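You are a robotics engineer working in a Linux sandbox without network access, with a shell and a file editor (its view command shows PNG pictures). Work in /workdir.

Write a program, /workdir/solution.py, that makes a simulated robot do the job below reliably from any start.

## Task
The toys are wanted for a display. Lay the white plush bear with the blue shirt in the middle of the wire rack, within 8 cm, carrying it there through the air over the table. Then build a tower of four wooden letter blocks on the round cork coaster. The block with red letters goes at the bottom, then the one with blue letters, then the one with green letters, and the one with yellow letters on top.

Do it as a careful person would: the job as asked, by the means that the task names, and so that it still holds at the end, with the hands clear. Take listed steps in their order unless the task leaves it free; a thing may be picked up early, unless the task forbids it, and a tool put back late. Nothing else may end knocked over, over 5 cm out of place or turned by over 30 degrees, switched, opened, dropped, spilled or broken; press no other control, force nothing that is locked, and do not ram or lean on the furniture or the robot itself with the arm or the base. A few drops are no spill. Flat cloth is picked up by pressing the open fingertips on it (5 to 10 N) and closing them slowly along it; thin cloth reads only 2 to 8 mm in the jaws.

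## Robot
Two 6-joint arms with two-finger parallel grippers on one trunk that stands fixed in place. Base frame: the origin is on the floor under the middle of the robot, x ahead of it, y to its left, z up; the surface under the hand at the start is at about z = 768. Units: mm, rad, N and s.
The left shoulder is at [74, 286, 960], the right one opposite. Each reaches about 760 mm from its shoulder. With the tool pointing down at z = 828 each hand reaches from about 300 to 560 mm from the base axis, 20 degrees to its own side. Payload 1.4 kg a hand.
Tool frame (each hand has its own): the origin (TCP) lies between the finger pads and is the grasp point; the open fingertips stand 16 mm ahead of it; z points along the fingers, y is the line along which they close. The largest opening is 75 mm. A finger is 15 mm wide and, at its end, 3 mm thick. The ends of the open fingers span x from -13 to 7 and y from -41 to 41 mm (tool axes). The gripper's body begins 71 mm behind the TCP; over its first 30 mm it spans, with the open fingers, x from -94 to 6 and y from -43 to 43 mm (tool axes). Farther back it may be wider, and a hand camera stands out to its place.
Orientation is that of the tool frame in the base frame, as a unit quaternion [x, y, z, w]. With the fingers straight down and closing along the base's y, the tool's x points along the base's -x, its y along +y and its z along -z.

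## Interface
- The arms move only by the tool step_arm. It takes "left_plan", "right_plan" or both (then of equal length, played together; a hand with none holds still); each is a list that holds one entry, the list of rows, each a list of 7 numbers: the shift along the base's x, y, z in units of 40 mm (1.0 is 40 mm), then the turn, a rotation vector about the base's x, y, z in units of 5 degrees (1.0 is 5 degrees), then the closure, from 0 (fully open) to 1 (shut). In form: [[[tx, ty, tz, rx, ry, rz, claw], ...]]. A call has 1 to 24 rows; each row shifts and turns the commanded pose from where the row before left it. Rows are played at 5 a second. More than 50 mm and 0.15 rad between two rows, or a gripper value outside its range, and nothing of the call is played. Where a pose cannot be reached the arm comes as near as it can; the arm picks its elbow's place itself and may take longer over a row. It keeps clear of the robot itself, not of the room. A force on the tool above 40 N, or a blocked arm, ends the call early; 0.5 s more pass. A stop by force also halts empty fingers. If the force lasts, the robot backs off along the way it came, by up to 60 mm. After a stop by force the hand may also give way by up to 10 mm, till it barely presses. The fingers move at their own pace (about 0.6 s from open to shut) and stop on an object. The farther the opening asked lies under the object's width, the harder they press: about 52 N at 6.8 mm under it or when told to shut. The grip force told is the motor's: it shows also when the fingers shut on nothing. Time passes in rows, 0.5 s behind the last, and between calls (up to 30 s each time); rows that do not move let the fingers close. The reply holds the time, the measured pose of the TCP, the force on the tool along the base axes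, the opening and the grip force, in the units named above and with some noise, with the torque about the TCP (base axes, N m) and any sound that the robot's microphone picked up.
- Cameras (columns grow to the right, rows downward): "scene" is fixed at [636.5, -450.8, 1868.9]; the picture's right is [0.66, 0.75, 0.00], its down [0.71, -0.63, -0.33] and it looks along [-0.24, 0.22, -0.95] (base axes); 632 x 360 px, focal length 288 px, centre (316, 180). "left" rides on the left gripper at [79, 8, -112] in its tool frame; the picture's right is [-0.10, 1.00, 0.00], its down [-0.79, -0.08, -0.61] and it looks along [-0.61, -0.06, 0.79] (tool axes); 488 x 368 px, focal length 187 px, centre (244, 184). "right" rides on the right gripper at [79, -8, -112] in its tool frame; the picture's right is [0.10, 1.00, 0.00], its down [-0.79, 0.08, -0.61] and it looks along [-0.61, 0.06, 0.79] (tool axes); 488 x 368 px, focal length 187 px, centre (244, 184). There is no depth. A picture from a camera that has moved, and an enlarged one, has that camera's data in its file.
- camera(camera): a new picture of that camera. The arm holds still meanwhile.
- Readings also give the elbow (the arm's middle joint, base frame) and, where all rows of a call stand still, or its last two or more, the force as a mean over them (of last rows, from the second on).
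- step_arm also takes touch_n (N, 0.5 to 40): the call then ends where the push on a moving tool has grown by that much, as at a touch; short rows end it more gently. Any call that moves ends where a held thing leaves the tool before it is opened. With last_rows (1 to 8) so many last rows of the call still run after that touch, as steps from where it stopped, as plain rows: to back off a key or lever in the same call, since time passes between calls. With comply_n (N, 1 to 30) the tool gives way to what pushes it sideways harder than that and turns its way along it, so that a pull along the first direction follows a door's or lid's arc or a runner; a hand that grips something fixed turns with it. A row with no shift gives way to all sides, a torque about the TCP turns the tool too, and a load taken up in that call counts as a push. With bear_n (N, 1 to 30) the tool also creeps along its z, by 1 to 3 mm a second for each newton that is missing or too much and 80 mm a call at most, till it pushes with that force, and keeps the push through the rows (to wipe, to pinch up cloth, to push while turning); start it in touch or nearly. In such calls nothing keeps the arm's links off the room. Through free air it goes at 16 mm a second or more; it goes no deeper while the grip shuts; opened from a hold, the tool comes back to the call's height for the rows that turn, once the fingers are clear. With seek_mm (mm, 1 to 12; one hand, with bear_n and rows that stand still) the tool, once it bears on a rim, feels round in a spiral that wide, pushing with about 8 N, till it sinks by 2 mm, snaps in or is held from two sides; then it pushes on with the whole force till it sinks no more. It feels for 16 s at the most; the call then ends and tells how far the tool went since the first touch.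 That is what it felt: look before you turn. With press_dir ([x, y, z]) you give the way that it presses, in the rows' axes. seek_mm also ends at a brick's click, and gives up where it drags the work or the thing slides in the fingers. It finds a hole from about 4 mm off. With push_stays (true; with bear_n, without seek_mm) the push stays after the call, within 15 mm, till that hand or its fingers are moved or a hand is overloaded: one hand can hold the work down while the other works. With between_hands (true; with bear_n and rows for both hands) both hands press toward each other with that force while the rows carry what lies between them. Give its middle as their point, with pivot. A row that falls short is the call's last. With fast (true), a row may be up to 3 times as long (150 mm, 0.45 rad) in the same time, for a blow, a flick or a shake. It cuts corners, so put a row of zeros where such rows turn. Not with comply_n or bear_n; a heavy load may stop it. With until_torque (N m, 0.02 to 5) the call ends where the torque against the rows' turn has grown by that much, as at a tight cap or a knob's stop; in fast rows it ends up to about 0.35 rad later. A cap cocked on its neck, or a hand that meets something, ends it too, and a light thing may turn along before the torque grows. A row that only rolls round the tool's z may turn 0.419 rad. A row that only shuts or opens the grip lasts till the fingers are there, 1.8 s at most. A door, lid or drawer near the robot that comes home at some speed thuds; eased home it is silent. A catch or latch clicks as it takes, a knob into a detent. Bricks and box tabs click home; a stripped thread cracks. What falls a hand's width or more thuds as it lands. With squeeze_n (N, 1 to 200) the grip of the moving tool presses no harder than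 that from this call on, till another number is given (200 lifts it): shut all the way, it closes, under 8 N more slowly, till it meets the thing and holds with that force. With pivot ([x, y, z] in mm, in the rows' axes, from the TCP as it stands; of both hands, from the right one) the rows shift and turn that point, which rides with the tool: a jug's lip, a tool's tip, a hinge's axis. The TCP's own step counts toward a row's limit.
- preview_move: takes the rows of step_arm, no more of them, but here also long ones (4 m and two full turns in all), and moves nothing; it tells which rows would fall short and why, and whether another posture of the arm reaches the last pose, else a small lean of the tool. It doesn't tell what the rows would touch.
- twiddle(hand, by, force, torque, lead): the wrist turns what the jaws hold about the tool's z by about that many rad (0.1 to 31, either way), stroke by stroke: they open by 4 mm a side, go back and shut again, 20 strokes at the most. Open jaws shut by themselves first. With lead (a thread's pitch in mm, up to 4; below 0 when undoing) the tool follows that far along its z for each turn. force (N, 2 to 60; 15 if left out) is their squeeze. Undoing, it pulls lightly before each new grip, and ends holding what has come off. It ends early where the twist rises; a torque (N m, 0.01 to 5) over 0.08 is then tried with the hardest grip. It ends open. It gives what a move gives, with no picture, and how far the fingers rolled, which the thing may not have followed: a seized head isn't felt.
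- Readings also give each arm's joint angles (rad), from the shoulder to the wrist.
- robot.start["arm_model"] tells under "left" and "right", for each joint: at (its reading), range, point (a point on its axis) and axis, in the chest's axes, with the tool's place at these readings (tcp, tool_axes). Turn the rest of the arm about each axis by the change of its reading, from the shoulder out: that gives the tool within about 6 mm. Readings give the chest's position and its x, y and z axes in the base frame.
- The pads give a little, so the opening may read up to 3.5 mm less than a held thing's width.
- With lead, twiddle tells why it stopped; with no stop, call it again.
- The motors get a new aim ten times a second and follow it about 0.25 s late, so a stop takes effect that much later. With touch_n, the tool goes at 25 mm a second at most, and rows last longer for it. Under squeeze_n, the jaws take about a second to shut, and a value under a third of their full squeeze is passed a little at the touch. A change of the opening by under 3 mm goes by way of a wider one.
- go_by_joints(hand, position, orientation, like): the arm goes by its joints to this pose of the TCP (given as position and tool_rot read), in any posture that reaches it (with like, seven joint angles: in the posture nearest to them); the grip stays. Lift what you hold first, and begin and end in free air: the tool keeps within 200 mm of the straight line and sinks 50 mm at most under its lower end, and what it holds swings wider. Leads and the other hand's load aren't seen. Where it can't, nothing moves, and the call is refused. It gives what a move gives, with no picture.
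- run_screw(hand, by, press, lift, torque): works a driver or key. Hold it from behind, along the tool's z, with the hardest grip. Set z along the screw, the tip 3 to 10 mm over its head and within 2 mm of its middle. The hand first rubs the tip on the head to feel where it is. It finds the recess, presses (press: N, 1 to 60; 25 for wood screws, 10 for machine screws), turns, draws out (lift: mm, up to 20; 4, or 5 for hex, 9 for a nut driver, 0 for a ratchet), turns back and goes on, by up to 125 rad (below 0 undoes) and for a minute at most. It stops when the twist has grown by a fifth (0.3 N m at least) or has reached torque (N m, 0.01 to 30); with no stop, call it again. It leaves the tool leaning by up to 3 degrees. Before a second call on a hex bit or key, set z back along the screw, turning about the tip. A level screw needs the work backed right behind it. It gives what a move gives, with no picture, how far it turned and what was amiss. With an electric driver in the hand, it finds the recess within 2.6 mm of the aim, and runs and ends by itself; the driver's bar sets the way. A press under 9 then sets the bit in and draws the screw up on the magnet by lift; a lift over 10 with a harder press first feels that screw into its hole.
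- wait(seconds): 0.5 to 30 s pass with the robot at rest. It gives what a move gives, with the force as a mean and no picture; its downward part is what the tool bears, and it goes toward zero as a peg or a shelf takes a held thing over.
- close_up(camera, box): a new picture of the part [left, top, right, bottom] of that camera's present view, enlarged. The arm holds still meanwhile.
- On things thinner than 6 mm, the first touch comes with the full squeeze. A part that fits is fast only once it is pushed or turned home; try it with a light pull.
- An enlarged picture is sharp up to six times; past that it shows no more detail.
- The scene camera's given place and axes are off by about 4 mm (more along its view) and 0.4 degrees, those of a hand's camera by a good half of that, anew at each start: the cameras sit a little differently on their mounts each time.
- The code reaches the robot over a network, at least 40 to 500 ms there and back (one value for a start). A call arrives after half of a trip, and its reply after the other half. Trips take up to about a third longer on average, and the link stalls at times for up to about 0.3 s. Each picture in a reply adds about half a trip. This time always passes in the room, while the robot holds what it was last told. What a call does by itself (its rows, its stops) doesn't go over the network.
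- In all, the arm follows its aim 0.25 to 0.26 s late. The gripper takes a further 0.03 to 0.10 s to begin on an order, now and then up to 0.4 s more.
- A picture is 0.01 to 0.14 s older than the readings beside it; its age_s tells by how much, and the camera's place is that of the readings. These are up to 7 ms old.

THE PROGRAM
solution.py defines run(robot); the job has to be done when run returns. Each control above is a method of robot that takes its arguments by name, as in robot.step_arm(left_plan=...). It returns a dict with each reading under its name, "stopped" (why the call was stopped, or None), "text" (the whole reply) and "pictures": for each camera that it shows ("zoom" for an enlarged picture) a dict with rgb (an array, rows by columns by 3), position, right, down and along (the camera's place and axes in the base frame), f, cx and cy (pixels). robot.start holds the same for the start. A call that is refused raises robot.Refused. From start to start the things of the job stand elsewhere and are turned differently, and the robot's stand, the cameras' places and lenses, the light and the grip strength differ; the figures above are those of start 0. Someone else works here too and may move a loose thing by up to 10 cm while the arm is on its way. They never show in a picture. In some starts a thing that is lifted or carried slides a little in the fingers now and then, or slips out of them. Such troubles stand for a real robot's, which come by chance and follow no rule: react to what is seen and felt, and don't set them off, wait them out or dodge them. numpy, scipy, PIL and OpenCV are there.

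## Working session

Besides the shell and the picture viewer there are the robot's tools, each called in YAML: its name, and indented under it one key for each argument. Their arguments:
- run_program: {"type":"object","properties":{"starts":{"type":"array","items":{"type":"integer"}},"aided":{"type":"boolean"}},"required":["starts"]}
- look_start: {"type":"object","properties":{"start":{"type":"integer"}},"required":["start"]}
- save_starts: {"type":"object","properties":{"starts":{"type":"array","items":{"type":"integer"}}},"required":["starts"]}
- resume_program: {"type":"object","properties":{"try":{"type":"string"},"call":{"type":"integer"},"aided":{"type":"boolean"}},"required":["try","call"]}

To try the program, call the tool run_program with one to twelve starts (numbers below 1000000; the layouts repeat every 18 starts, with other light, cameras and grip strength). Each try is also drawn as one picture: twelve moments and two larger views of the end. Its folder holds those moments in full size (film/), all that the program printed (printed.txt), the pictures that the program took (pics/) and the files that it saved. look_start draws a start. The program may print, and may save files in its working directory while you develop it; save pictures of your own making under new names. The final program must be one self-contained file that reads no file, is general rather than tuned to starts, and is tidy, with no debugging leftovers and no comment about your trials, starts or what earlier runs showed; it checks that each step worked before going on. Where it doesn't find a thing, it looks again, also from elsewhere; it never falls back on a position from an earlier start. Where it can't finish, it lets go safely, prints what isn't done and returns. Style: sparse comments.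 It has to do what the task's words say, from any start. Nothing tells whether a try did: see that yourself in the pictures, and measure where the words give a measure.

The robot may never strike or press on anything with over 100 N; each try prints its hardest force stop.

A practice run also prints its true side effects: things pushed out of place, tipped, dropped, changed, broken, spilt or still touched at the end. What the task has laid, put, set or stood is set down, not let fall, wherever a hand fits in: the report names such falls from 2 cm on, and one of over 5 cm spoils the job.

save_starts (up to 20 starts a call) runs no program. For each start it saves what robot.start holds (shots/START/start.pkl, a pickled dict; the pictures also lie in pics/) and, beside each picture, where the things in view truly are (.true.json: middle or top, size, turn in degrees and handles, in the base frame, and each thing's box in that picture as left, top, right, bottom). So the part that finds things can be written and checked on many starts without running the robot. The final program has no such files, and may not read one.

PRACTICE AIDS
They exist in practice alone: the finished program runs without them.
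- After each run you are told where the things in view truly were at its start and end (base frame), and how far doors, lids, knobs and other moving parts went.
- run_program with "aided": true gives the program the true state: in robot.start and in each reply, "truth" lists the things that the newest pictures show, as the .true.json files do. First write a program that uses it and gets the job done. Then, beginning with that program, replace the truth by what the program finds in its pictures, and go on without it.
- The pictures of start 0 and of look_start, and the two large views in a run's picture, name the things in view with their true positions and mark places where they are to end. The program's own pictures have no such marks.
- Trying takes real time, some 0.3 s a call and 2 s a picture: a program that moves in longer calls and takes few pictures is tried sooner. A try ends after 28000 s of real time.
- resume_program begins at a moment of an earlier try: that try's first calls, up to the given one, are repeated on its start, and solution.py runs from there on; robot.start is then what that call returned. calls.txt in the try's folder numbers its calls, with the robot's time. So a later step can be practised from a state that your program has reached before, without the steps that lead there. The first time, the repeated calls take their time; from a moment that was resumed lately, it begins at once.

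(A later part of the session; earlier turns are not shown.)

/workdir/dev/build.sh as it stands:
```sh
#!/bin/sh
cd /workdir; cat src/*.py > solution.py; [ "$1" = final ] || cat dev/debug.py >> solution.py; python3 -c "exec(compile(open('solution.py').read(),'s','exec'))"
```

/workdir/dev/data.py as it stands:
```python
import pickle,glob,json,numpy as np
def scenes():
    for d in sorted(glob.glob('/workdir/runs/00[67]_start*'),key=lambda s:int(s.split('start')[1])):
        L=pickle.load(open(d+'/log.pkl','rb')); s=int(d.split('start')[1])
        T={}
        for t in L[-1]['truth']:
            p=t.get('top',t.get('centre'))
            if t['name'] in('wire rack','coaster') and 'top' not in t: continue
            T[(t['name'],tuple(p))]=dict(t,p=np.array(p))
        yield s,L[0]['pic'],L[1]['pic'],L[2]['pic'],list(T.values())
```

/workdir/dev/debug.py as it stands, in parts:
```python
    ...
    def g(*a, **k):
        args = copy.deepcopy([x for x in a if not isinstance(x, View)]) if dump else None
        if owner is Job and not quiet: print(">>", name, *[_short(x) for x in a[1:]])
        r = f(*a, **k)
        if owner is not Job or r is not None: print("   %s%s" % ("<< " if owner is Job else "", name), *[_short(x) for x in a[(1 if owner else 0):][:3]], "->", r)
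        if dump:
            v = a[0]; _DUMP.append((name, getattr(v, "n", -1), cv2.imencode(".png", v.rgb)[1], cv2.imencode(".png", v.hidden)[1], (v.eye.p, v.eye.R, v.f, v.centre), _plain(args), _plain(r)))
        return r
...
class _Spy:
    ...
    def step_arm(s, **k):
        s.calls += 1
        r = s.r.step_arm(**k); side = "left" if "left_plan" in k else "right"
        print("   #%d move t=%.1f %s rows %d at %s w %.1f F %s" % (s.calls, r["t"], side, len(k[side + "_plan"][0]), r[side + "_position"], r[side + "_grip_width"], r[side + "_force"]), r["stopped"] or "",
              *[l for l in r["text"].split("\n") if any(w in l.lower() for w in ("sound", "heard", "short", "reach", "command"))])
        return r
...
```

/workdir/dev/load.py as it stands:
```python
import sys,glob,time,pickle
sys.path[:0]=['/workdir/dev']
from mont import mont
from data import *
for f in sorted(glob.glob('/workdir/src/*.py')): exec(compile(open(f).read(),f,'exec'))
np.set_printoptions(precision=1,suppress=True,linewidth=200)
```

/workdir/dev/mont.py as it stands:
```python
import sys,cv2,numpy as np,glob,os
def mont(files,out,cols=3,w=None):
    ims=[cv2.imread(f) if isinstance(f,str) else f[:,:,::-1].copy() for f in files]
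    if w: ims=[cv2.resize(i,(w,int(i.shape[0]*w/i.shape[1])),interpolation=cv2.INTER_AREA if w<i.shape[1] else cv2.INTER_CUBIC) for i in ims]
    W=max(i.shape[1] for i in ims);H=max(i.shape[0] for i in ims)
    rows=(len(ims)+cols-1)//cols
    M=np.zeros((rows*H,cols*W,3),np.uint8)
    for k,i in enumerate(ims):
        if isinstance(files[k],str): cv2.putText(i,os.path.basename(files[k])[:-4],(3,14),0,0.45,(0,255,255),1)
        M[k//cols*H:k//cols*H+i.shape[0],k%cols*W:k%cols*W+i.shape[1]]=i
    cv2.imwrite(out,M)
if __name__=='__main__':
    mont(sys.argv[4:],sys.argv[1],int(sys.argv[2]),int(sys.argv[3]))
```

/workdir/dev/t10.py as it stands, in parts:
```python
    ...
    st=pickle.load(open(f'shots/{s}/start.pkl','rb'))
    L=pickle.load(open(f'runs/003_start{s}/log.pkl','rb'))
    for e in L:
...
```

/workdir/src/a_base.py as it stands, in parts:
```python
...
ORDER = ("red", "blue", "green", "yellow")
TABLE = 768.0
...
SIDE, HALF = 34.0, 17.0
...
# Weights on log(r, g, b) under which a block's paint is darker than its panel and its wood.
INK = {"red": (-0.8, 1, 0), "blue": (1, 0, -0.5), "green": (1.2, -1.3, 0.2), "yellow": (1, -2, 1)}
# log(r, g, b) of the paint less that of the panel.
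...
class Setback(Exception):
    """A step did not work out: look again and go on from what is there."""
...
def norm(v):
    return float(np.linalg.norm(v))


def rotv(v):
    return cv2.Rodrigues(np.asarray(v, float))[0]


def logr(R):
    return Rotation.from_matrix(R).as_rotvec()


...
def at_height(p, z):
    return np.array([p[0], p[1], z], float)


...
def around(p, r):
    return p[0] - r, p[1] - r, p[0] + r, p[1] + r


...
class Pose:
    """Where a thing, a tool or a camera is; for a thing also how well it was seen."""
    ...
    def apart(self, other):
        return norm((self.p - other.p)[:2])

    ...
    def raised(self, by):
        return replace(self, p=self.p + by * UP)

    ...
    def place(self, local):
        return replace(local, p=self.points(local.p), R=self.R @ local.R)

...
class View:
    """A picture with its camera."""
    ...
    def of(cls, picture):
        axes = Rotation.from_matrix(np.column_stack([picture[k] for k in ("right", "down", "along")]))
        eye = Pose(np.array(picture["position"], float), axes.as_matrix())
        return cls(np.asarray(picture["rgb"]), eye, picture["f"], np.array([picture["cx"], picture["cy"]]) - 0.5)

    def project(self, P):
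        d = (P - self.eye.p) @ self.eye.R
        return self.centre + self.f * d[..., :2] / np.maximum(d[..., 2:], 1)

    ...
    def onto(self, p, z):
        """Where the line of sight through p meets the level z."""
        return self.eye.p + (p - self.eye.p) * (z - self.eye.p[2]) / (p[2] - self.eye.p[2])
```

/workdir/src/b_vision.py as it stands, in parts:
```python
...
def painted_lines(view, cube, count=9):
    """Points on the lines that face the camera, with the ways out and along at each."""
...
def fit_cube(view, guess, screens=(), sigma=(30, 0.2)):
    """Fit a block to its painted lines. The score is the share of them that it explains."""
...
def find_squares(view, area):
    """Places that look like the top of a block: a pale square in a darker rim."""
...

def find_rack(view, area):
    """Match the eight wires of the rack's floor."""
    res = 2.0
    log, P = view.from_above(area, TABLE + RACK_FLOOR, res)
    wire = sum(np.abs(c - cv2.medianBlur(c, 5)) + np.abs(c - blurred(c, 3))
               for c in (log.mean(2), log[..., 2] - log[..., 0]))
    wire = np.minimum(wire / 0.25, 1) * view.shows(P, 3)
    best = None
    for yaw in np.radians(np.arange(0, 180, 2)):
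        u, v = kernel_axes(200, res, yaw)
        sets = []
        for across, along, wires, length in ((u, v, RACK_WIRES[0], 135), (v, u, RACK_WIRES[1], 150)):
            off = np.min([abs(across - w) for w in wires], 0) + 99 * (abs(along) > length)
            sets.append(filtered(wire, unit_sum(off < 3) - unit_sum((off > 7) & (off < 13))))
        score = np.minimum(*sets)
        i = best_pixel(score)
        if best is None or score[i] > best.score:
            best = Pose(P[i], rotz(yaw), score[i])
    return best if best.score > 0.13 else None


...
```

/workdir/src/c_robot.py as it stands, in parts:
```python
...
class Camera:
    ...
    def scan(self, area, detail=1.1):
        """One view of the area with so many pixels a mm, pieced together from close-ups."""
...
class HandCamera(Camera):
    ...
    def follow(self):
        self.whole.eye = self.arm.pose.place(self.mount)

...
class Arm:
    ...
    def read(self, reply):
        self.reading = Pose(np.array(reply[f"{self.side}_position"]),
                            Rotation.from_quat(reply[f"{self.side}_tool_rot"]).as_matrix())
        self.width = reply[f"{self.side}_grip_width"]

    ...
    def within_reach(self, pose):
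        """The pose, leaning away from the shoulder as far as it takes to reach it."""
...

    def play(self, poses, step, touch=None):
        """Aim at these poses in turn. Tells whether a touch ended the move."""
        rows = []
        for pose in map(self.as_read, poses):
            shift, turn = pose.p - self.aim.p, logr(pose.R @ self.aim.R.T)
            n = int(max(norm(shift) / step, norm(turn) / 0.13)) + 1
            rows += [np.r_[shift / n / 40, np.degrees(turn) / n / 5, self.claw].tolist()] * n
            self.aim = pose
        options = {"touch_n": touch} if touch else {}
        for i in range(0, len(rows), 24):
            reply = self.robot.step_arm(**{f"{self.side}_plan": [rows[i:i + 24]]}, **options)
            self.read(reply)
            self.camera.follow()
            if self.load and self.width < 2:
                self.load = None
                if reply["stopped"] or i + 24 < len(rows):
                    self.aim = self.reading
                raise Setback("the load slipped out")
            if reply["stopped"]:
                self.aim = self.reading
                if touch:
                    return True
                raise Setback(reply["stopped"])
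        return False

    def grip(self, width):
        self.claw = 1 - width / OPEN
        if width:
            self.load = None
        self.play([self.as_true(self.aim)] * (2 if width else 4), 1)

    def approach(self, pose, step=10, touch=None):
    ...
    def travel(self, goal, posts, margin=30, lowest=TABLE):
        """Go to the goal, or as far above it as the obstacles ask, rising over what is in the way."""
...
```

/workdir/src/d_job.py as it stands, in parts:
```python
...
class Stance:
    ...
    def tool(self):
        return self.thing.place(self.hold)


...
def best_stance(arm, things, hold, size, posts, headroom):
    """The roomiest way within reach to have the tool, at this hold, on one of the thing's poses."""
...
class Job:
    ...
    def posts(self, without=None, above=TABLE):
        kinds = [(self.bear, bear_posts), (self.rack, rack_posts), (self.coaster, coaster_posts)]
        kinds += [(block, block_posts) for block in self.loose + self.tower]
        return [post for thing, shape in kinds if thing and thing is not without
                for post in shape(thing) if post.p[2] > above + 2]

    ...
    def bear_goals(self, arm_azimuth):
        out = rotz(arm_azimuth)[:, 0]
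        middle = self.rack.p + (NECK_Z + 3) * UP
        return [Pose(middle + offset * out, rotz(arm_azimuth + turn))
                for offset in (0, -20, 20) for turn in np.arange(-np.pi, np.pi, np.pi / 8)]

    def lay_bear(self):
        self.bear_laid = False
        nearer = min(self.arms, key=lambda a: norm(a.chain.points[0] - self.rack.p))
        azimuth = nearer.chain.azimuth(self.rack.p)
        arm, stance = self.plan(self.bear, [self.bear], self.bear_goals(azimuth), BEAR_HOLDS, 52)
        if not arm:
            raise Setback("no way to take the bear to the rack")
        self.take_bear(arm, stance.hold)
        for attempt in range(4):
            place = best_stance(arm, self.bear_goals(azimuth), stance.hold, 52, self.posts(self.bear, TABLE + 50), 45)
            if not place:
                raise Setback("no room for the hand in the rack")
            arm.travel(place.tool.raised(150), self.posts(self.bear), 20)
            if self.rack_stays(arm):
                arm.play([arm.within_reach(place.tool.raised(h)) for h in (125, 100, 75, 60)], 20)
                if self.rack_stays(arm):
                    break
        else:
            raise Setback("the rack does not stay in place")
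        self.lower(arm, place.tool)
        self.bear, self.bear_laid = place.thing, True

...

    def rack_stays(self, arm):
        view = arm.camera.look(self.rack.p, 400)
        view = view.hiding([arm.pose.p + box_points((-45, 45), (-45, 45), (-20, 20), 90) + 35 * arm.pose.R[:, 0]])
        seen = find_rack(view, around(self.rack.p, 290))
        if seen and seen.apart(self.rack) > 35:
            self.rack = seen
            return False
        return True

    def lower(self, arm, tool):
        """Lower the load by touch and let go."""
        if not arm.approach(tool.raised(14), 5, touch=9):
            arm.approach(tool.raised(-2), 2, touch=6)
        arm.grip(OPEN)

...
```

View /workdir/runs/009_start0/film.png

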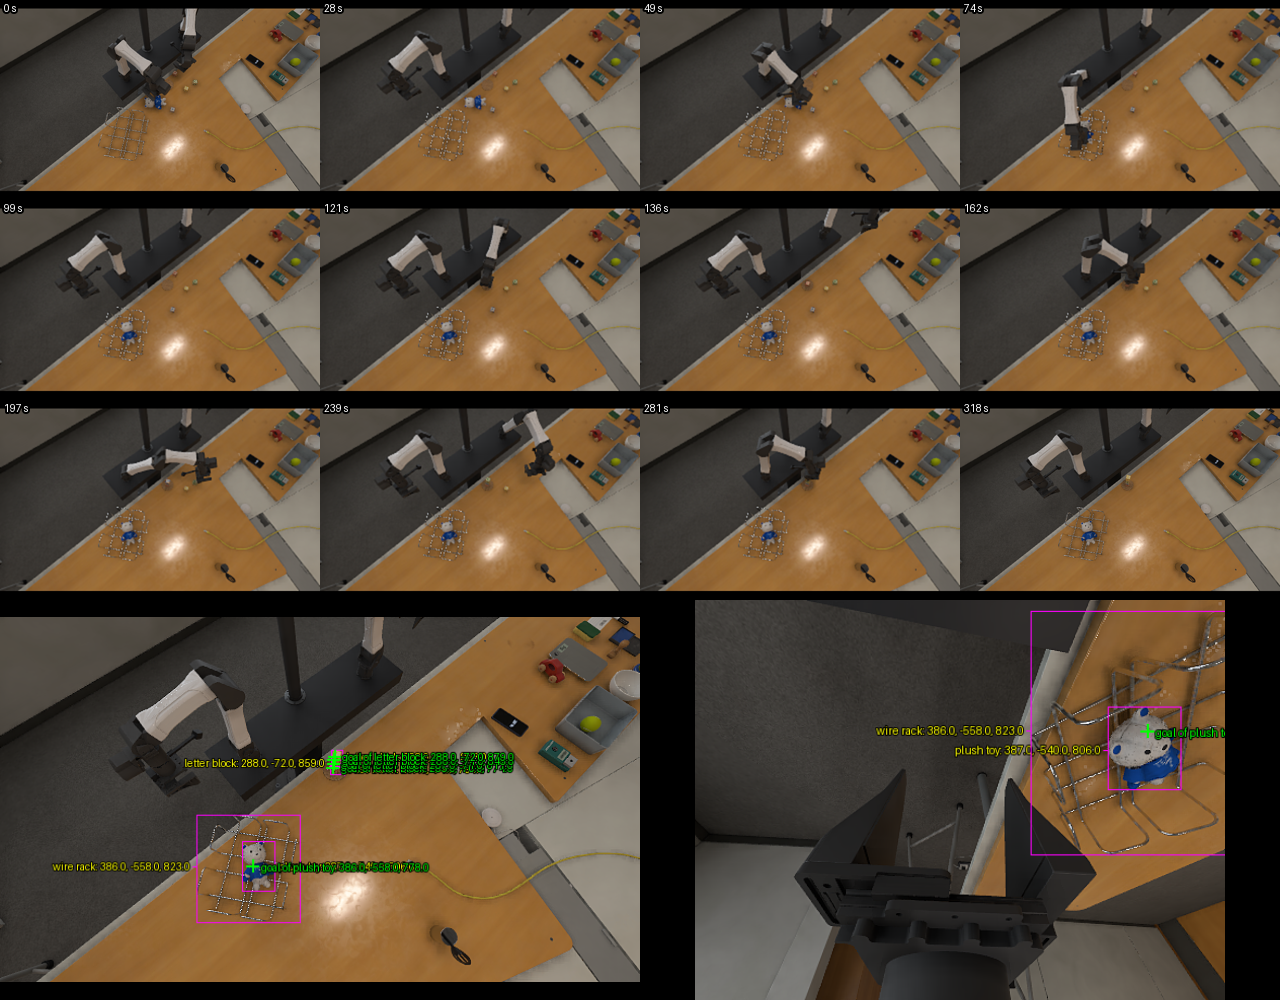

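```bash
cd /workdir && grep -n -E "Looking|>> " runs/009_start0/printed.txt | cut -c1-120; head -95 runs/009_start0/printed.txt | cut -c1-200
```

```text
1:>> survey
13:>> lay_bear
15:>> take_bear right < [-5.  0.  0.] yaw180 tilt5.7 s0.00>
36:>> lower right < [ 392. -553.  811.] yaw143 tilt5.7 s0.00>
40:>> survey
48:>> stack
50:>> take_block left <red [268.7  41.5 785. ] yaw19 tilt0.0 s1.00> Stance(0.2 < [268.7  41.5 791. ] yaw109 tilt14.3 s0.
66:>> set_on left <red [268.7  41.5 785. ] yaw-71 tilt0.0 s1.00> < [297.2 -68.7 774. ] yaw0 tilt0.0 s0.85> < [297.2 -68.
94:>> survey
102:>> stack
104:>> take_block right <blue [ 482.2 -186.3  785. ] yaw33 tilt0.0 s1.00> Stance(0.2 < [ 482.2 -186.3  791. ] yaw-147 ti
117:>> set_on right <blue [ 482.2 -186.3  785. ] yaw33 tilt0.0 s1.00> <red [298.2 -69.1 791. ] yaw-57 tilt0.0 s0.00> <re
137:>> survey
145:>> stack
147:>> take_block right <green [435.  110.2 785. ] yaw51 tilt0.0 s1.00> Stance(0.0 < [435.  110.2 791. ] yaw-129 tilt21.
166:>> set_on right <green [435.  110.2 785. ] yaw51 tilt0.0 s1.00> <blue [296.5 -69.4 825. ] yaw33 tilt0.0 s0.00> <blue
183:>> survey
190:>> stack
192:>> take_block left <yellow [428.5  14.1 785. ] yaw25 tilt0.0 s1.00> Stance(0.4 < [428.5  14.1 791. ] yaw115 tilt14.3
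200:Looking again: the yellow block has moved.
201:>> survey
208:>> stack
210:>> take_block right <yellow [469.9  63.2 785. ] yaw22 tilt0.0 s1.00> Stance(0.2 < [469.9  63.2 791. ] yaw-158 tilt14
223:>> set_on right <yellow [469.9  63.2 785. ] yaw22 tilt0.0 s1.00> <green [298.4 -71.1 859. ] yaw33 tilt0.0 s0.00> <gr
243:>> survey
>> survey
   #1 move t=5.5 left rows 24 at [69.3, 520.8, 998.8] w 74.8 F [0.9, 3.5, 0.9] 
   #2 move t=6.3 left rows 1 at [69.3, 520.8, 998.7] w 74.8 F [1.7, 3.2, 1.3] 
   #3 move t=11.0 right rows 20 at [70.3, -520.8, 1000.4] w 74.9 F [1.7, -2.7, 1.7] 
   find_rack view-1 (130, -900, 730, 400) -> < [ 396. -556.  778.] yaw128 tilt0.0 s0.36>
   find_bear view-1 (130, -900, 730, 400) -> < [ 350. -252.  798.] yaw48 tilt0.0 s2.00>
   find_coaster view-1 (130, -900, 730, 400) -> < [300. -70. 774.] yaw0 tilt0.0 s0.88>
   identify view13 < [435. 110. 785.] yaw55 tilt0.0 s0.58> ('red', 'blue', 'green', 'yellow') -> <green [436.5 106.2 792.5] yaw51 tilt0.6 s0.60>
   identify view14 < [268.8  42.5 785. ] yaw15 tilt0.0 s0.52> ('red', 'blue', 'green', 'yellow') -> <red [272.5  36.6 795.6] yaw19 tilt0.7 s1.00>
   identify view15 < [428.8  13.8 785. ] yaw20 tilt0.0 s0.41> ('red', 'blue', 'green', 'yellow') -> <yellow [432.4   5.2 805.1] yaw25 tilt0.4 s0.81>
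   identify view16 < [ 482.5 -186.2  785. ] yaw30 tilt0.0 s0.39> ('red', 'blue', 'green', 'yellow') -> <blue [ 483.7 -188.7  794.3] yaw33 tilt0.7 s0.75>
   identify view17 < [ 395.  -212.5  785. ] yaw80 tilt0.0 s0.18> ('red', 'blue', 'green', 'yellow') -> None
>> lay_bear
   << plan < [ 350. -252.  798.] yaw48 tilt0.0 s2.00> [< [ 350. -252.  798.] yaw48 tilt0.0 s2.00>] [48] -> (right, Stance(9.4 < [ 346.7 -255.7  798. ] yaw-132 tilt5.7 s0.00> w75))
>> take_bear right < [-5.  0.  0.] yaw180 tilt5.7 s0.00>
   #21 move t=37.7 right rows 2 at [69.8, -520.3, 1000.2] w 74.9 F [1.2, -2.5, 1.5] 
   #22 move t=43.3 right rows 24 at [342.7, -298.4, 939.3] w 74.9 F [-3.8, -0.8, -1.9] 
   #23 move t=44.7 right rows 4 at [346.7, -257.8, 932.9] w 74.9 F [-0.9, -0.4, 0.9] 
   seek_standing view18 <red [268.6  41.6 785. ] yaw19 tilt0.0 s1.00> 70.94023704302104 -> <red [280.   42.4 791.3] yaw15 tilt0.7 s1.00>
   true_up d [-11.3  -0.8  -6.3] [-0.7  0.2  3.4] s1.00 shift [ 6.7  5.2 -3.2] twist [-0.1  0.6 -3.4] tool < [ 352.5 -253.2  929.6] yaw-129 tilt5.3 s0.00>
   find_bear view19 (np.float64(220.0), np.float64(-382.0), np.float64(480.0), np.float64(-122.0)) np.float64(768.0) -> < [ 348. -248.  798.] yaw54 tilt0.0 s1.84>
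   true_up d [ 2. -4.  0.] [0. 0. 0.] s1.84 shift [ 8.7  1.2 -3.2] twist [-0.1  0.6 -3.4] tool < [ 354.5 -257.2  929.6] yaw-129 tilt5.3 s0.00>
   #26 move t=49.1 right rows 6 at [340.8, -254.6, 876.3] w 74.9 F [0.9, -0.5, 1.6] 
   find_bear view20 (np.float64(220.0), np.float64(-382.0), np.float64(480.0), np.float64(-122.0)) np.float64(768.0) -> < [ 350. -250.  798.] yaw54 tilt0.0 s1.78>
   #28 move t=52.5 right rows 3 at [337.5, -256.3, 845.6] w 74.9 F [-3.0, 0.1, 1.3] 
   find_bear view21 (np.float64(220.0), np.float64(-382.0), np.float64(480.0), np.float64(-122.0)) np.float64(768.0) -> < [ 350. -248.  798.] yaw54 tilt0.0 s1.60>
   #30 move t=55.9 right rows 5 at [338.1, -255.3, 801.5] w 74.9 F [-0.3, 0.3, 1.9] 
   shows_bear view22 < [ 350. -252.  798.] yaw48 tilt0.0 s2.00> -> True
   #32 move t=58.9 right rows 4 at [336.9, -255.2, 800.9] w 9.9 F [0.2, 1.2, 2.3] 
   #33 move t=60.5 right rows 5 at [334.6, -255.8, 838.1] w 9.8 F [1.3, 0.8, -2.6] 
   shows_bear view23 < [ 346.7 -250.9  834.9] yaw48 tilt1.3 s0.00> -> True
   #35 move t=67.0 right rows 24 at [383.5, -552.5, 968.4] w 9.2 F [-2.2, 2.3, 0.1] 
   find_rack view24 (np.float64(106.0), np.float64(-846.0), np.float64(686.0), np.float64(-266.0)) -> None
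   #37 move t=74.4 right rows 7 at [385.6, -554.3, 879.7] w 9.2 F [0.3, 0.1, 0.9] 
   find_rack view25 (np.float64(106.0), np.float64(-846.0), np.float64(686.0), np.float64(-266.0)) -> None
>> lower right < [ 392. -553.  811.] yaw143 tilt5.7 s0.00>
   #39 move t=84.8 right rows 11 at [382.6, -554.4, 828.8] w 9.2 F [0.0, 0.5, 1.7] 
   #40 move t=86.8 right rows 9 at [381.5, -553.5, 820.7] w 9.2 F [-3.1, 2.9, 0.6] stopped in row 7 (right hand): the force on the tool changed by as much as was asked; the commanded pose now lies on 
   #41 move t=88.2 right rows 2 at [379.9, -551.5, 820.9] w 75.1 F [-1.4, 2.5, 0.0] 
>> survey
   #42 move t=93.2 right rows 21 at [60.4, -523.1, 1003.7] w 75.1 F [0.4, -3.0, 0.8] 
   find_coaster view-1 (130, -420, 670, 400) -> < [298. -72. 774.] yaw0 tilt0.0 s0.85>
   identify view33 < [268.8  41.2 785. ] yaw20 tilt0.0 s0.57> ('red', 'blue', 'green', 'yellow') -> <red [272.1  37.  794.5] yaw19 tilt0.7 s1.00>
   identify view34 < [435. 110. 785.] yaw55 tilt0.0 s0.54> ('red', 'blue', 'green', 'yellow') -> <green [436.5 106.1 792.5] yaw51 tilt0.6 s0.56>
   identify view35 < [428.8  13.8 785. ] yaw20 tilt0.0 s0.44> ('red', 'blue', 'green', 'yellow') -> <yellow [432.2   6.1 803.3] yaw25 tilt0.5 s0.82>
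   identify view36 < [ 482.5 -186.2  785. ] yaw30 tilt0.0 s0.37> ('red', 'blue', 'green', 'yellow') -> <blue [ 483.6 -188.7  794.1] yaw33 tilt0.6 s0.75>
   identify view37 < [ 425.  -403.8  785. ] yaw50 tilt0.0 s0.27> ('red', 'blue', 'green', 'yellow') -> None
>> stack
   << plan <red [268.7  41.5 785. ] yaw19 tilt0.0 s1.00> [<red [268.7  41.5 785. ] yaw19 tilt0.0 s1.00>, <red [268.7  41.5 785. ] yaw109 tilt0.0 s1.00>, <red [268.7  41.5 785. ] yaw-161 tilt0.0 s1.00>
>> take_block left <red [268.7  41.5 785. ] yaw19 tilt0.0 s1.00> Stance(0.2 < [268.7  41.5 791. ] yaw109 tilt14.3 s0.00> w75)
   #55 move t=101.8 left rows 2 at [69.2, 519.4, 998.4] w 74.8 F [0.1, -0.3, 0.3] 
   #56 move t=107.4 left rows 24 at [351.1, 185.6, 907.3] w 74.8 F [1.9, -0.5, 2.9] 
   #57 move t=109.6 left rows 8 at [268.8, 39.4, 874.0] w 74.8 F [-0.2, 0.3, 1.7] 
   seek_standing view38 <red [268.7  41.5 785. ] yaw-71 tilt0.0 s1.00> 50 -> <red [252.8  30.7 790.3] yaw-74 tilt2.5 s1.00>
   true_up d [15.8 10.8 -5.3] [ 2.4 -0.8  2.4] s1.00 shift [14.3  8.  -4.8] twist [-2.1  2.  -1.9] tool < [283.3  46.8 869. ] yaw111 tilt12.8 s0.00>
   #59 move t=111.6 left rows 4 at [255.5, 35.4, 838.4] w 74.8 F [0.1, 1.2, 2.6] 
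   seek_standing view39 <red [268.7  41.5 785. ] yaw-71 tilt0.0 s1.00> 8 -> <red [267.1  40.1 785. ] yaw-72 tilt0.1 s1.00>
   true_up d [1.6 1.5 0. ] [0.1 0.1 0.2] s1.00 shift [16.   9.4 -4.7] twist [-2.1  2.1 -2.1] tool < [271.6  44.1 833.3] yaw109 tilt13.9 s0.00>
   #61 move t=112.6 left rows 1 at [251.7, 34.4, 836.0] w 74.8 F [0.3, -1.1, 1.7] 
   seek_standing view40 <red [268.7  41.5 785. ] yaw-71 tilt0.0 s1.00> 8 -> <red [268.8  41.5 785.5] yaw-71 tilt0.1 s1.00>
   true_up d [-0.2  0.  -0.5] [ 0.1  0.1 -0.1] s1.00 shift [15.9  9.4 -5.2] twist [-2.1  2.2 -2.1] tool < [267.7  42.5 830.4] yaw109 tilt14.2 s0.00>
   #63 move t=114.3 left rows 4 at [253.4, 31.2, 798.5] w 74.8 F [0.4, -0.9, 2.2] 
   seek_standing view41 <red [268.7  41.5 785. ] yaw-71 tilt0.0 s1.00> 8 -> <red [268.2  41.7 784.4] yaw-71 tilt0.1 s1.00>
   true_up d [ 0.5 -0.2  0.6] [ 0.  -0.1 -0.2] s1.00 shift [16.3  9.2 -4.6] twist [-2.1  2.2 -1.9] tool < [269.6  39.9 793.3] yaw108 tilt14.5 s0.00>
   #65 move t=116.4 left rows 4 at [253.4, 31.4, 797.0] w 33.0 F [2.3, -2.5, 1.9] 
>> set_on left <red [268.7  41.5 785. ] yaw-71 tilt0.0 s1.00> < [297.2 -68.7 774. ] yaw0 tilt0.0 s0.85> < [297.2 -68.7 791. ] yaw-57 tilt0.0 s0.00>
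   #66 move t=119.1 left rows 10 at [281.5, -79.4, 834.8] w 33.0 F [-0.7, 4.5, 0.2] 
   held view42 <red [297.2 -69.7 823. ] yaw-57 tilt0.4 s1.00> in tool [3.2 0.2 6.6]
   seek_coaster view42 < [297.2 -68.7 774. ] yaw0 tilt0.0 s0.85> 22 -> < [297.7 -67.8 774.6] yaw0 tilt1.1 s0.68>
   true_up d [-0.6 -0.9 -0.6] [-0.2 -1.1  0. ] s0.68 shift [14.7  8.5 -5.2] twist [-2.9  1.5 -1.7] held <red [295.8 -70.5 822.4] yaw-57 tilt1.3 s1.00>
   #68 move t=121.0 left rows 4 at [282.0, -77.8, 820.9] w 33.0 F [0.6, 1.3, 1.4] 
   held view43 <red [296.2 -68.8 807.6] yaw-57 tilt0.7 s1.00> in tool [3.3 0.2 6.5]
   seek_coaster view43 < [297.2 -68.7 774. ] yaw0 tilt0.0 s0.85> 8 -> < [298.2 -68.1 773.2] yaw0 tilt0.4 s0.58>
   true_up d [-1.  -0.6  0.8] [-0.1 -0.4 -0. ] s0.58 shift [13.4  8.  -4.4] twist [-3.1  1.2 -1.6] held <red [295.  -69.3 808.4] yaw-57 tilt1.0 s1.00>
   #70 move t=122.1 left rows 1 at [283.7, -77.6, 815.6] w 33.0 F [-2.0, 4.0, 1.5] 
   held view44 <red [297.  -68.6 804. ] yaw-57 tilt0.1 s1.00> in tool [3.2 0.2 6.5]
   seek_coaster view44 < [297.2 -68.7 774. ] yaw0 tilt0.0 s0.85> 8 -> < [297.4 -68.5 774.5] yaw0 tilt0.2 s0.58>
   true_up d [-0.3 -0.3 -0.5] [-0.2  0.1 -0. ] s0.58 shift [13.2  7.8 -4.9] twist [-3.   1.1 -1.6] held <red [296.7 -68.8 803.5] yaw-57 tilt0.3 s1.00>
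   #72 move t=123.8 left rows 4 at [286.1, -78.5, 808.8] w 33.0 F [-0.4, 0.2, 2.2] 
   held view45 <red [298.6 -69.9 796.8] yaw-57 tilt0.4 s1.00> in tool [3.3 0.2 6.4]
   seek_coaster view45 < [297.2 -68.7 774. ] yaw0 tilt0.0 s0.85> 8 -> < [296.8 -68.4 774.4] yaw0 tilt0.1 s0.57>
   true_up d [ 0.4 -0.4 -0.4] [-0.1  0.1 -0. ] s0.57 shift [13.6  7.5 -5.3] twist [-2.8  1.  -1.7] held <red [299.1 -70.2 796.4] yaw-57 tilt0.5 s1.00>
   #74 move t=125.3 left rows 3 at [284.9, -77.8, 804.0] w 33.0 F [0.8, -1.3, 2.6] 
   held view46 <red [297.8 -69.5 791.4] yaw-57 tilt0.2 s1.00> in tool [3.3 0.2 6.4]
   seek_coaster view46 < [297.2 -68.7 774. ] yaw0 tilt0.0 s0.85> 8 -> < [296.7 -69.5 773.4] yaw-0 tilt0.2 s0.52>
   true_up d [0.4 0.8 0.6] [ 0.2 -0.1  0. ] s0.52 shift [14.   8.2 -4.7] twist [-3.   1.1 -1.6] held <red [298.2 -68.8 792. ] yaw-57 tilt0.1 s1.00>
   #76 move t=126.4 left rows 1 at [284.3, -78.3, 803.8] w 33.0 F [1.2, -0.8, 3.4] 
   held view47 <red [297.8 -69.2 791.9] yaw-57 tilt0.1 s1.00> in tool [3.3 0.2 6.5]
   seek_coaster view47 < [297.2 -68.7 774. ] yaw0 tilt0.0 s0.85> 8 -> < [296.7 -68.9 774.3] yaw-0 tilt0.5 s0.53>
   true_up d [ 0.5  0.2 -0.3] [-0.  -0.5  0. ] s0.53 shift [14.3  8.4 -5. ] twist [-3.4  0.8 -1.5] held <red [298.2 -69.1 791.6] yaw-57 tilt0.5 s1.00>
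   #78 move t=128.1 left rows 2 at [282.7, -76.6, 800.4] w 75.3 F [0.9, 0.2, 0.8] 
   #79 move t=129.8 left rows 5 at [281.4, -72.6, 830.4] w 75.3 F [-0.9, 0.4, -2.2] 
   seek_standing view48 <red [298.2 -69.1 791. ] yaw-57 tilt0.0 s0.00> 12 -> <red [299.2 -69.4 792.3] yaw-57 tilt1.2 s1.00>
>> survey
   #81 move t=135.7 left rows 24 at [266.3, 506.5, 974.2] w 75.3 F [1.0, -0.3, 0.5] 
```

```bash
cd /workdir && cat >> dev/load.py <<'E'
def unplain(x):
    if isinstance(x,dict): return Pose(**x)
    if isinstance(x,list): return [unplain(y) for y in x]
    return x
def dump(run):
    d=glob.glob(f'/workdir/runs/{run}*')[0]
    for name,n,rgb,hid,(p,R,f,c),args,r in pickle.load(open(d+'/dump.pkl','rb')):
        v=View(cv2.imdecode(rgb,1),Pose(p,R),f,c); v.hidden=cv2.imdecode(hid,0); v.n=n
        yield name,v,unplain(args),unplain(r)
def drawn(v,cubes=(),col=(0,255,255)):
    im=v.rgb.copy(); im[cv2.morphologyEx(v.hidden,cv2.MORPH_GRADIENT,np.ones((2,2)))>0]=(255,0,255)
    for c in cubes:
        if isinstance(c,Pose) and c.colour:
            for u in v.project(painted_lines(v,c)[0]): cv2.circle(im,tuple(int(round(x)) for x in u),1,col,-1)
    cv2.putText(im,str(v.n),(3,16),0,0.6,(255,255,255),2)
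    return im
E
cat > dev/show.py <<'E'
exec(open('dev/load.py').read())
want=[int(x) for x in sys.argv[2].split(',')]; ims={}
for name,v,a,r in dump(sys.argv[1]):
    if v.n in want: ims[v.n]=drawn(v,[r] if r else a[:1])
mont([ims[k] for k in want if k in ims],'tmp/m.png',4,400)
E
python3 dev/show.py 009 24,25,42,47,115,116,119,120; sed -n 190,203p runs/009_start0/printed.txt | cut -c1-330; grep -m1 "stopped in row" runs/009_start0/printed.txt
```

```text
>> stack
   << plan <yellow [428.5  14.1 785. ] yaw25 tilt0.0 s1.00> [<yellow [428.5  14.1 785. ] yaw25 tilt0.0 s1.00>, <yellow [428.5  14.1 785. ] yaw115 tilt0.0 s1.00>, <yellow [428.5  14.1 785. ] yaw-155 tilt0.0 s1.00>, <yellow [428.5  14.1 785. ] yaw-65 tilt0.0 s1.00>] [<green [298.4 -71.1 893. ] yaw33 tilt0.0 s0.00>, <green [298.4 -
>> take_block left <yellow [428.5  14.1 785. ] yaw25 tilt0.0 s1.00> Stance(0.4 < [428.5  14.1 791. ] yaw115 tilt14.3 s0.00> w75)
   #165 move t=233.3 left rows 2 at [55.0, 510.4, 1003.9] w 75.3 F [0.5, 1.1, 0.3] 
   #166 move t=238.9 left rows 24 at [461.5, 190.3, 924.4] w 75.3 F [-9.3, 2.7, -2.5] 
   #167 move t=240.9 left rows 7 at [415.2, 4.9, 882.4] w 75.3 F [1.7, -1.6, 3.1] 
   seek_standing view100 <yellow [428.5  14.1 785. ] yaw-65 tilt0.0 s1.00> 50 -> <yellow [434.3  16.3 786.7] yaw-65 tilt2.0 s1.00>
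   true_up d [-5.9 -2.2 -1.7] [0.5 2.  0. ] s1.00 shift [11.6  5.5 -6.6] twist [-1.9  2.1 -2. ] tool < [426.7   9.6 875.8] yaw116 tilt13.6 s0.00>
   #169 move t=243.2 left rows 5 at [415.8, 7.3, 839.4] w 75.3 F [0.1, -0.1, 1.2] 
   seek_standing view101 <yellow [428.5  14.1 785. ] yaw-65 tilt0.0 s1.00> 8 -> None
Looking again: the yellow block has moved.
>> survey
   #171 move t=249.2 left rows 24 at [270.1, 526.6, 972.7] w 75.3 F [4.1, 5.8, 2.2] 
   #172 move t=252.0 left rows 11 at [58.7, 516.5, 1005.9] w 75.3 F [-0.6, 1.2, 0.4] 
   #40 move t=86.8 right rows 9 at [381.5, -553.5, 820.7] w 9.2 F [-3.1, 2.9, 0.6] stopped in row 7 (right hand): the force on the tool changed by as much as was asked; the commanded pose now lies on the row's line, as far along as the tool got stopped in row 7 (right hand): the force on the tool changed by as much as was asked; the commanded pose now lies on the row's line, as far along as the tool got
```

View /workdir/tmp/m.png

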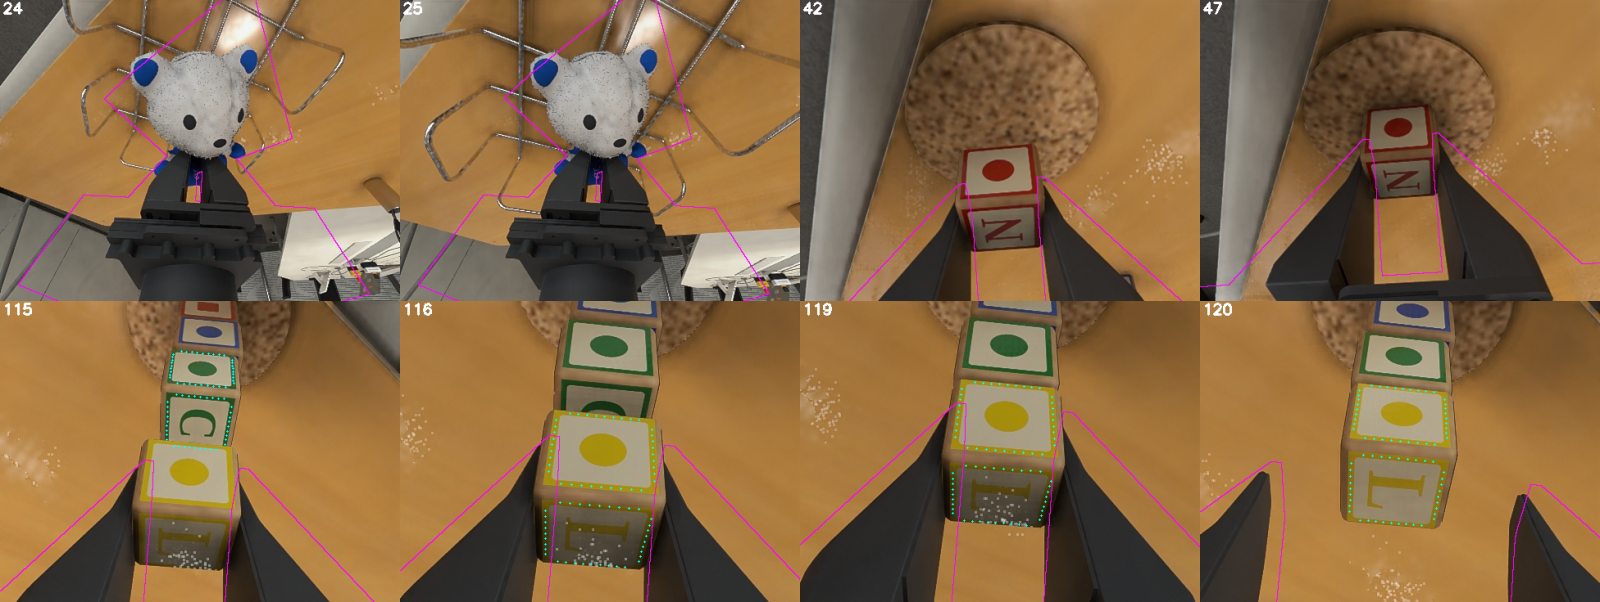

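```bash
cd /workdir && cat > dev/t14.py <<'E'
exec(open('dev/load.py').read())
cases={c:[] for c in ORDER}
for s in (0,2,3,13):
    L=pickle.load(open(f'runs/003_start{s}/log.pkl','rb'))
    for i,e in enumerate([e for e in L if e['tag']=='block']):
        v=View.of(e['pic']); c=v.eye.p+v.eye.R@np.r_[(v.size/2-v.centre)/v.f,1]; c=v.onto(c,802)
        q=min(find_squares(v,around(c,60)),key=lambda q:norm(q.p-c)); cases[ORDER[i]].append((v,replace(q.raised(-HALF),colour=ORDER[i])))
for name,v,a,r in dump('009'):
    if name=='seek_standing' and r and len(cases[r.colour])<9: cases[r.colour].append((v,r))
alts={'green':[(1.2,-1.3,.2),(1,-.4,0),(1,-.7,0),(1,0,0),(1,0,-.4)],'blue':[(1,0,-.5),(1,0,-.8),(1,0,0),(.7,.5,-.7)],'yellow':[(1,-2,1),(0,-1,1),(.5,-1.5,1),(1.5,-2.5,1),(1,-1.8,1)],'red':[(-.8,1,0),(-.5,1,0),(-1,1,0)]}
for c in ORDER:
    for ink in alts[c]:
        INK[c]=ink
        F=[fit_cube(v,g,sigma=(40,.1)) for v,g in cases[c]]
        print(c,ink,' '.join(f'{f.score:.2f}/{(norm(f.p-v.eye.p)/norm(g.p-v.eye.p)-1)*100:+.1f}' if f else '   ----  ' for f,(v,g) in zip(F,cases[c])))
E
python3 dev/t14.py
```

```text
red (-0.8, 1, 0) 1.00/-0.9 1.00/-0.9 0.99/-0.3 1.00/-0.0 1.00/-0.0 1.00/-0.0 1.00/-0.0 1.00/+0.1 1.00/-0.0
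red (-0.5, 1, 0) 1.00/-0.8 1.00/-0.6 0.90/-0.1 1.00/+0.0 1.00/-0.1 1.00/+0.1 1.00/+0.1 1.00/+0.1 0.99/+0.0
red (-1, 1, 0) 1.00/-1.0 1.00/-1.0 1.00/-0.3 1.00/-0.1 1.00/+0.0 1.00/-0.1 1.00/-0.0 1.00/-0.0 1.00/-0.1
blue (1, 0, -0.5) 0.76/-0.8    ----   0.99/-0.4 1.00/-0.2 1.00/-0.0 1.00/+0.0 1.00/-0.0 1.00/-0.0 0.88/+0.1
blue (1, 0, -0.8) 0.74/-1.1    ----   1.00/-0.5 1.00/-0.3 1.00/-0.1 1.00/-0.1 1.00/-0.1 1.00/-0.1 0.88/-0.0
blue (1, 0, 0) 0.99/-0.5    ----   0.96/-0.2 1.00/+1.6 1.00/+0.1 1.00/+0.2 1.00/+0.1 1.00/+0.2 0.88/+0.3
blue (0.7, 0.5, -0.7) 0.78/-0.9    ----   1.00/-0.5 1.00/-0.2 1.00/-0.1 1.00/-0.1 1.00/-0.0 1.00/+0.0 0.88/+0.1
green (1.2, -1.3, 0.2) 0.60/-0.7 0.75/-0.5 0.77/-0.2 1.00/-0.3 1.00/-0.0 1.00/+0.0 1.00/-0.0 1.00/-0.0 1.00/+0.0
green (1, -0.4, 0) 0.92/-0.8 0.78/-0.4 0.93/-0.3 0.75/-2.2 0.99/+0.1 1.00/-0.0 1.00/-0.0 1.00/+0.0 1.00/+0.1
green (1, -0.7, 0) 0.82/-0.7 0.75/-0.4 0.81/-0.2 1.00/-1.0 1.00/+0.0 1.00/+0.0 1.00/+0.0 1.00/-0.0 1.00/+0.1
green (1, 0, 0) 0.93/-0.9 0.85/-0.3 0.93/-0.3    ----   0.96/+0.1 1.00/+0.0 1.00/+0.0 1.00/+0.1 1.00/+0.1
green (1, 0, -0.4) 0.81/-0.6 0.75/-0.3 0.77/-0.2 0.92/-1.7 0.96/+0.1 1.00/+0.1 1.00/+0.1 1.00/+0.1 1.00/+0.1
yellow (1, -2, 1) 0.86/-1.8 1.00/-4.0    ----   1.00/-2.9 1.00/-0.0 1.00/+0.0 1.00/+0.0 0.99/-0.0 1.00/+0.0
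yellow (0, -1, 1) 0.81/-2.0    ----      ----   1.00/-3.9 1.00/+0.0 0.90/+0.3 1.00/+0.0 0.97/-0.0 1.00/+0.1
yellow (0.5, -1.5, 1) 0.82/-1.9    ----      ----   1.00/-3.5 1.00/+0.0 1.00/+0.0 1.00/+0.1 0.99/-0.0 1.00/+0.0
yellow (1.5, -2.5, 1) 0.88/-1.8 1.00/-2.8    ----   1.00/-2.2 1.00/+0.0 1.00/-0.1 1.00/+0.0 1.00/-0.0 1.00/-0.0
yellow (1, -1.8, 1) 0.82/-2.0    ----      ----   1.00/-3.7 0.99/-0.1 1.00/+0.0 1.00/+0.0 0.99/+0.0 1.00/-0.0
```

```bash
cd /workdir && cat > dev/ed.py <<'E'
def ed(f,*pairs):
    f='/workdir/src/'+{'a':'a_base','b':'b_vision','c':'c_robot','d':'d_job'}[f]+'.py'; s=open(f).read()
    for a,b in pairs:
        if isinstance(a,tuple):
            i=s.index(a[0]); j=s.index(a[1],i); s=s[:i]+b+s[j:]
        else:
            assert s.count(a)==1,(s.count(a),a); s=s.replace(a,b)
    open(f,'w').write(s)
E
python3 - <<'E'
exec(open('/workdir/dev/ed.py').read())
ed('a',('"green": (1.2, -1.3, 0.2), "yellow": (1, -2, 1)}','"green": (1, -0.7, 0), "yellow": (1.5, -2.5, 1)}'))
ed('b',('def find_rack(view, area):','def find_rack(view, area, yaws=np.radians(np.arange(0, 180, 2))):'),
 ('    for yaw in np.radians(np.arange(0, 180, 2)):\n','    for yaw in yaws:\n'))
ed('c',(('    def play(self','    def grip('),'''    def play(self, poses, step, touch=None):
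        """Aim at these poses in turn. Tells whether a touch ended the move."""
        aims, rows = [self.aim], []
        for pose in map(self.as_read, poses):
            last = aims[-1]
            shift, turn = pose.p - last.p, logr(pose.R @ last.R.T)
            n = int(max(norm(shift) / step, norm(turn) / 0.13)) + 1
            aims += [Pose(last.p + t * shift, rotv(t * turn) @ last.R) for t in np.arange(1, n + 1) / n]
            rows += [np.r_[shift / n / 40, np.degrees(turn) / n / 5, self.claw].tolist()] * n
        options = {"touch_n": touch} if touch else {}
        for i in range(0, len(rows), 24):
            reply = self.robot.step_arm(**{f"{self.side}_plan": [rows[i:i + 24]]}, **options)
            self.read(reply)
            self.camera.follow()
            self.aim, stopped = aims[i:i + 25][-1], reply["stopped"]
            touched = bool(touch and stopped and "as was asked" in stopped)
            if touched:
                nearest = min(aims, key=lambda aim: norm(aim.p - self.reading.p))
                self.aim = replace(nearest, p=at_height(nearest.p, self.reading.p[2]))
            elif stopped:
                self.aim = self.reading
            if self.load and self.width < 2:
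                self.load = None
                raise Setback("the load slipped out")
            if touched:
                return True
            if stopped:
                raise Setback(stopped)
        return False

'''))
ed('d',(('        for attempt in range(4):\n            place = best_stance(arm, self.bear_goals','        self.bear, self.bear_laid = place.thing, True'),
'''        place = best_stance(arm, self.bear_goals(azimuth), stance.hold, 52, self.posts(self.bear, TABLE + 50), 45)
        if not place:
            raise Setback("no room for the hand in the rack")
        arm.travel(place.tool.raised(150), self.posts(self.bear), 20)
        self.check_rack()
        arm.play([arm.within_reach(place.tool.raised(h)) for h in (125, 100, 75, 60)], 20)
        self.check_rack()
        self.lower(arm, place.tool)
'''),
(('    def rack_stays','    def lower('),'''    def check_rack(self):
        area = around(self.rack.p, 260)
        view = self.scene.scan(area, 0.7)
        seen = view and find_rack(view, area, self.rack.yaw + np.linspace(-0.2, 0.2, 13))
        if seen and seen.apart(self.rack) > 35:
            self.rack = seen
            raise Setback("the rack has moved")

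'''))
E
dev/build.sh
cat > dev/sum.py <<'E'
import sys,glob,re
for d in sorted(glob.glob(f'/workdir/runs/{sys.argv[1]}_*')):
    L=open(d+'/printed.txt').read().split('\n'); print('==',d.split('/')[-1],L[-2][:60])
    for i,l in enumerate(L):
        if l.startswith(('Looking','Not done','Traceback','>> inspect','>> set_aside')) or re.search('(?i)sound|heard',l) or ('stopped' in l and 'as was asked' not in l): print('  ',i+1,l[:230])
    print('   rack',[l.split('->')[1].split(' s')[-1][:4] if 'None' not in l else None for l in L if 'find_rack' in l])
E
```

```text
(no output)
```

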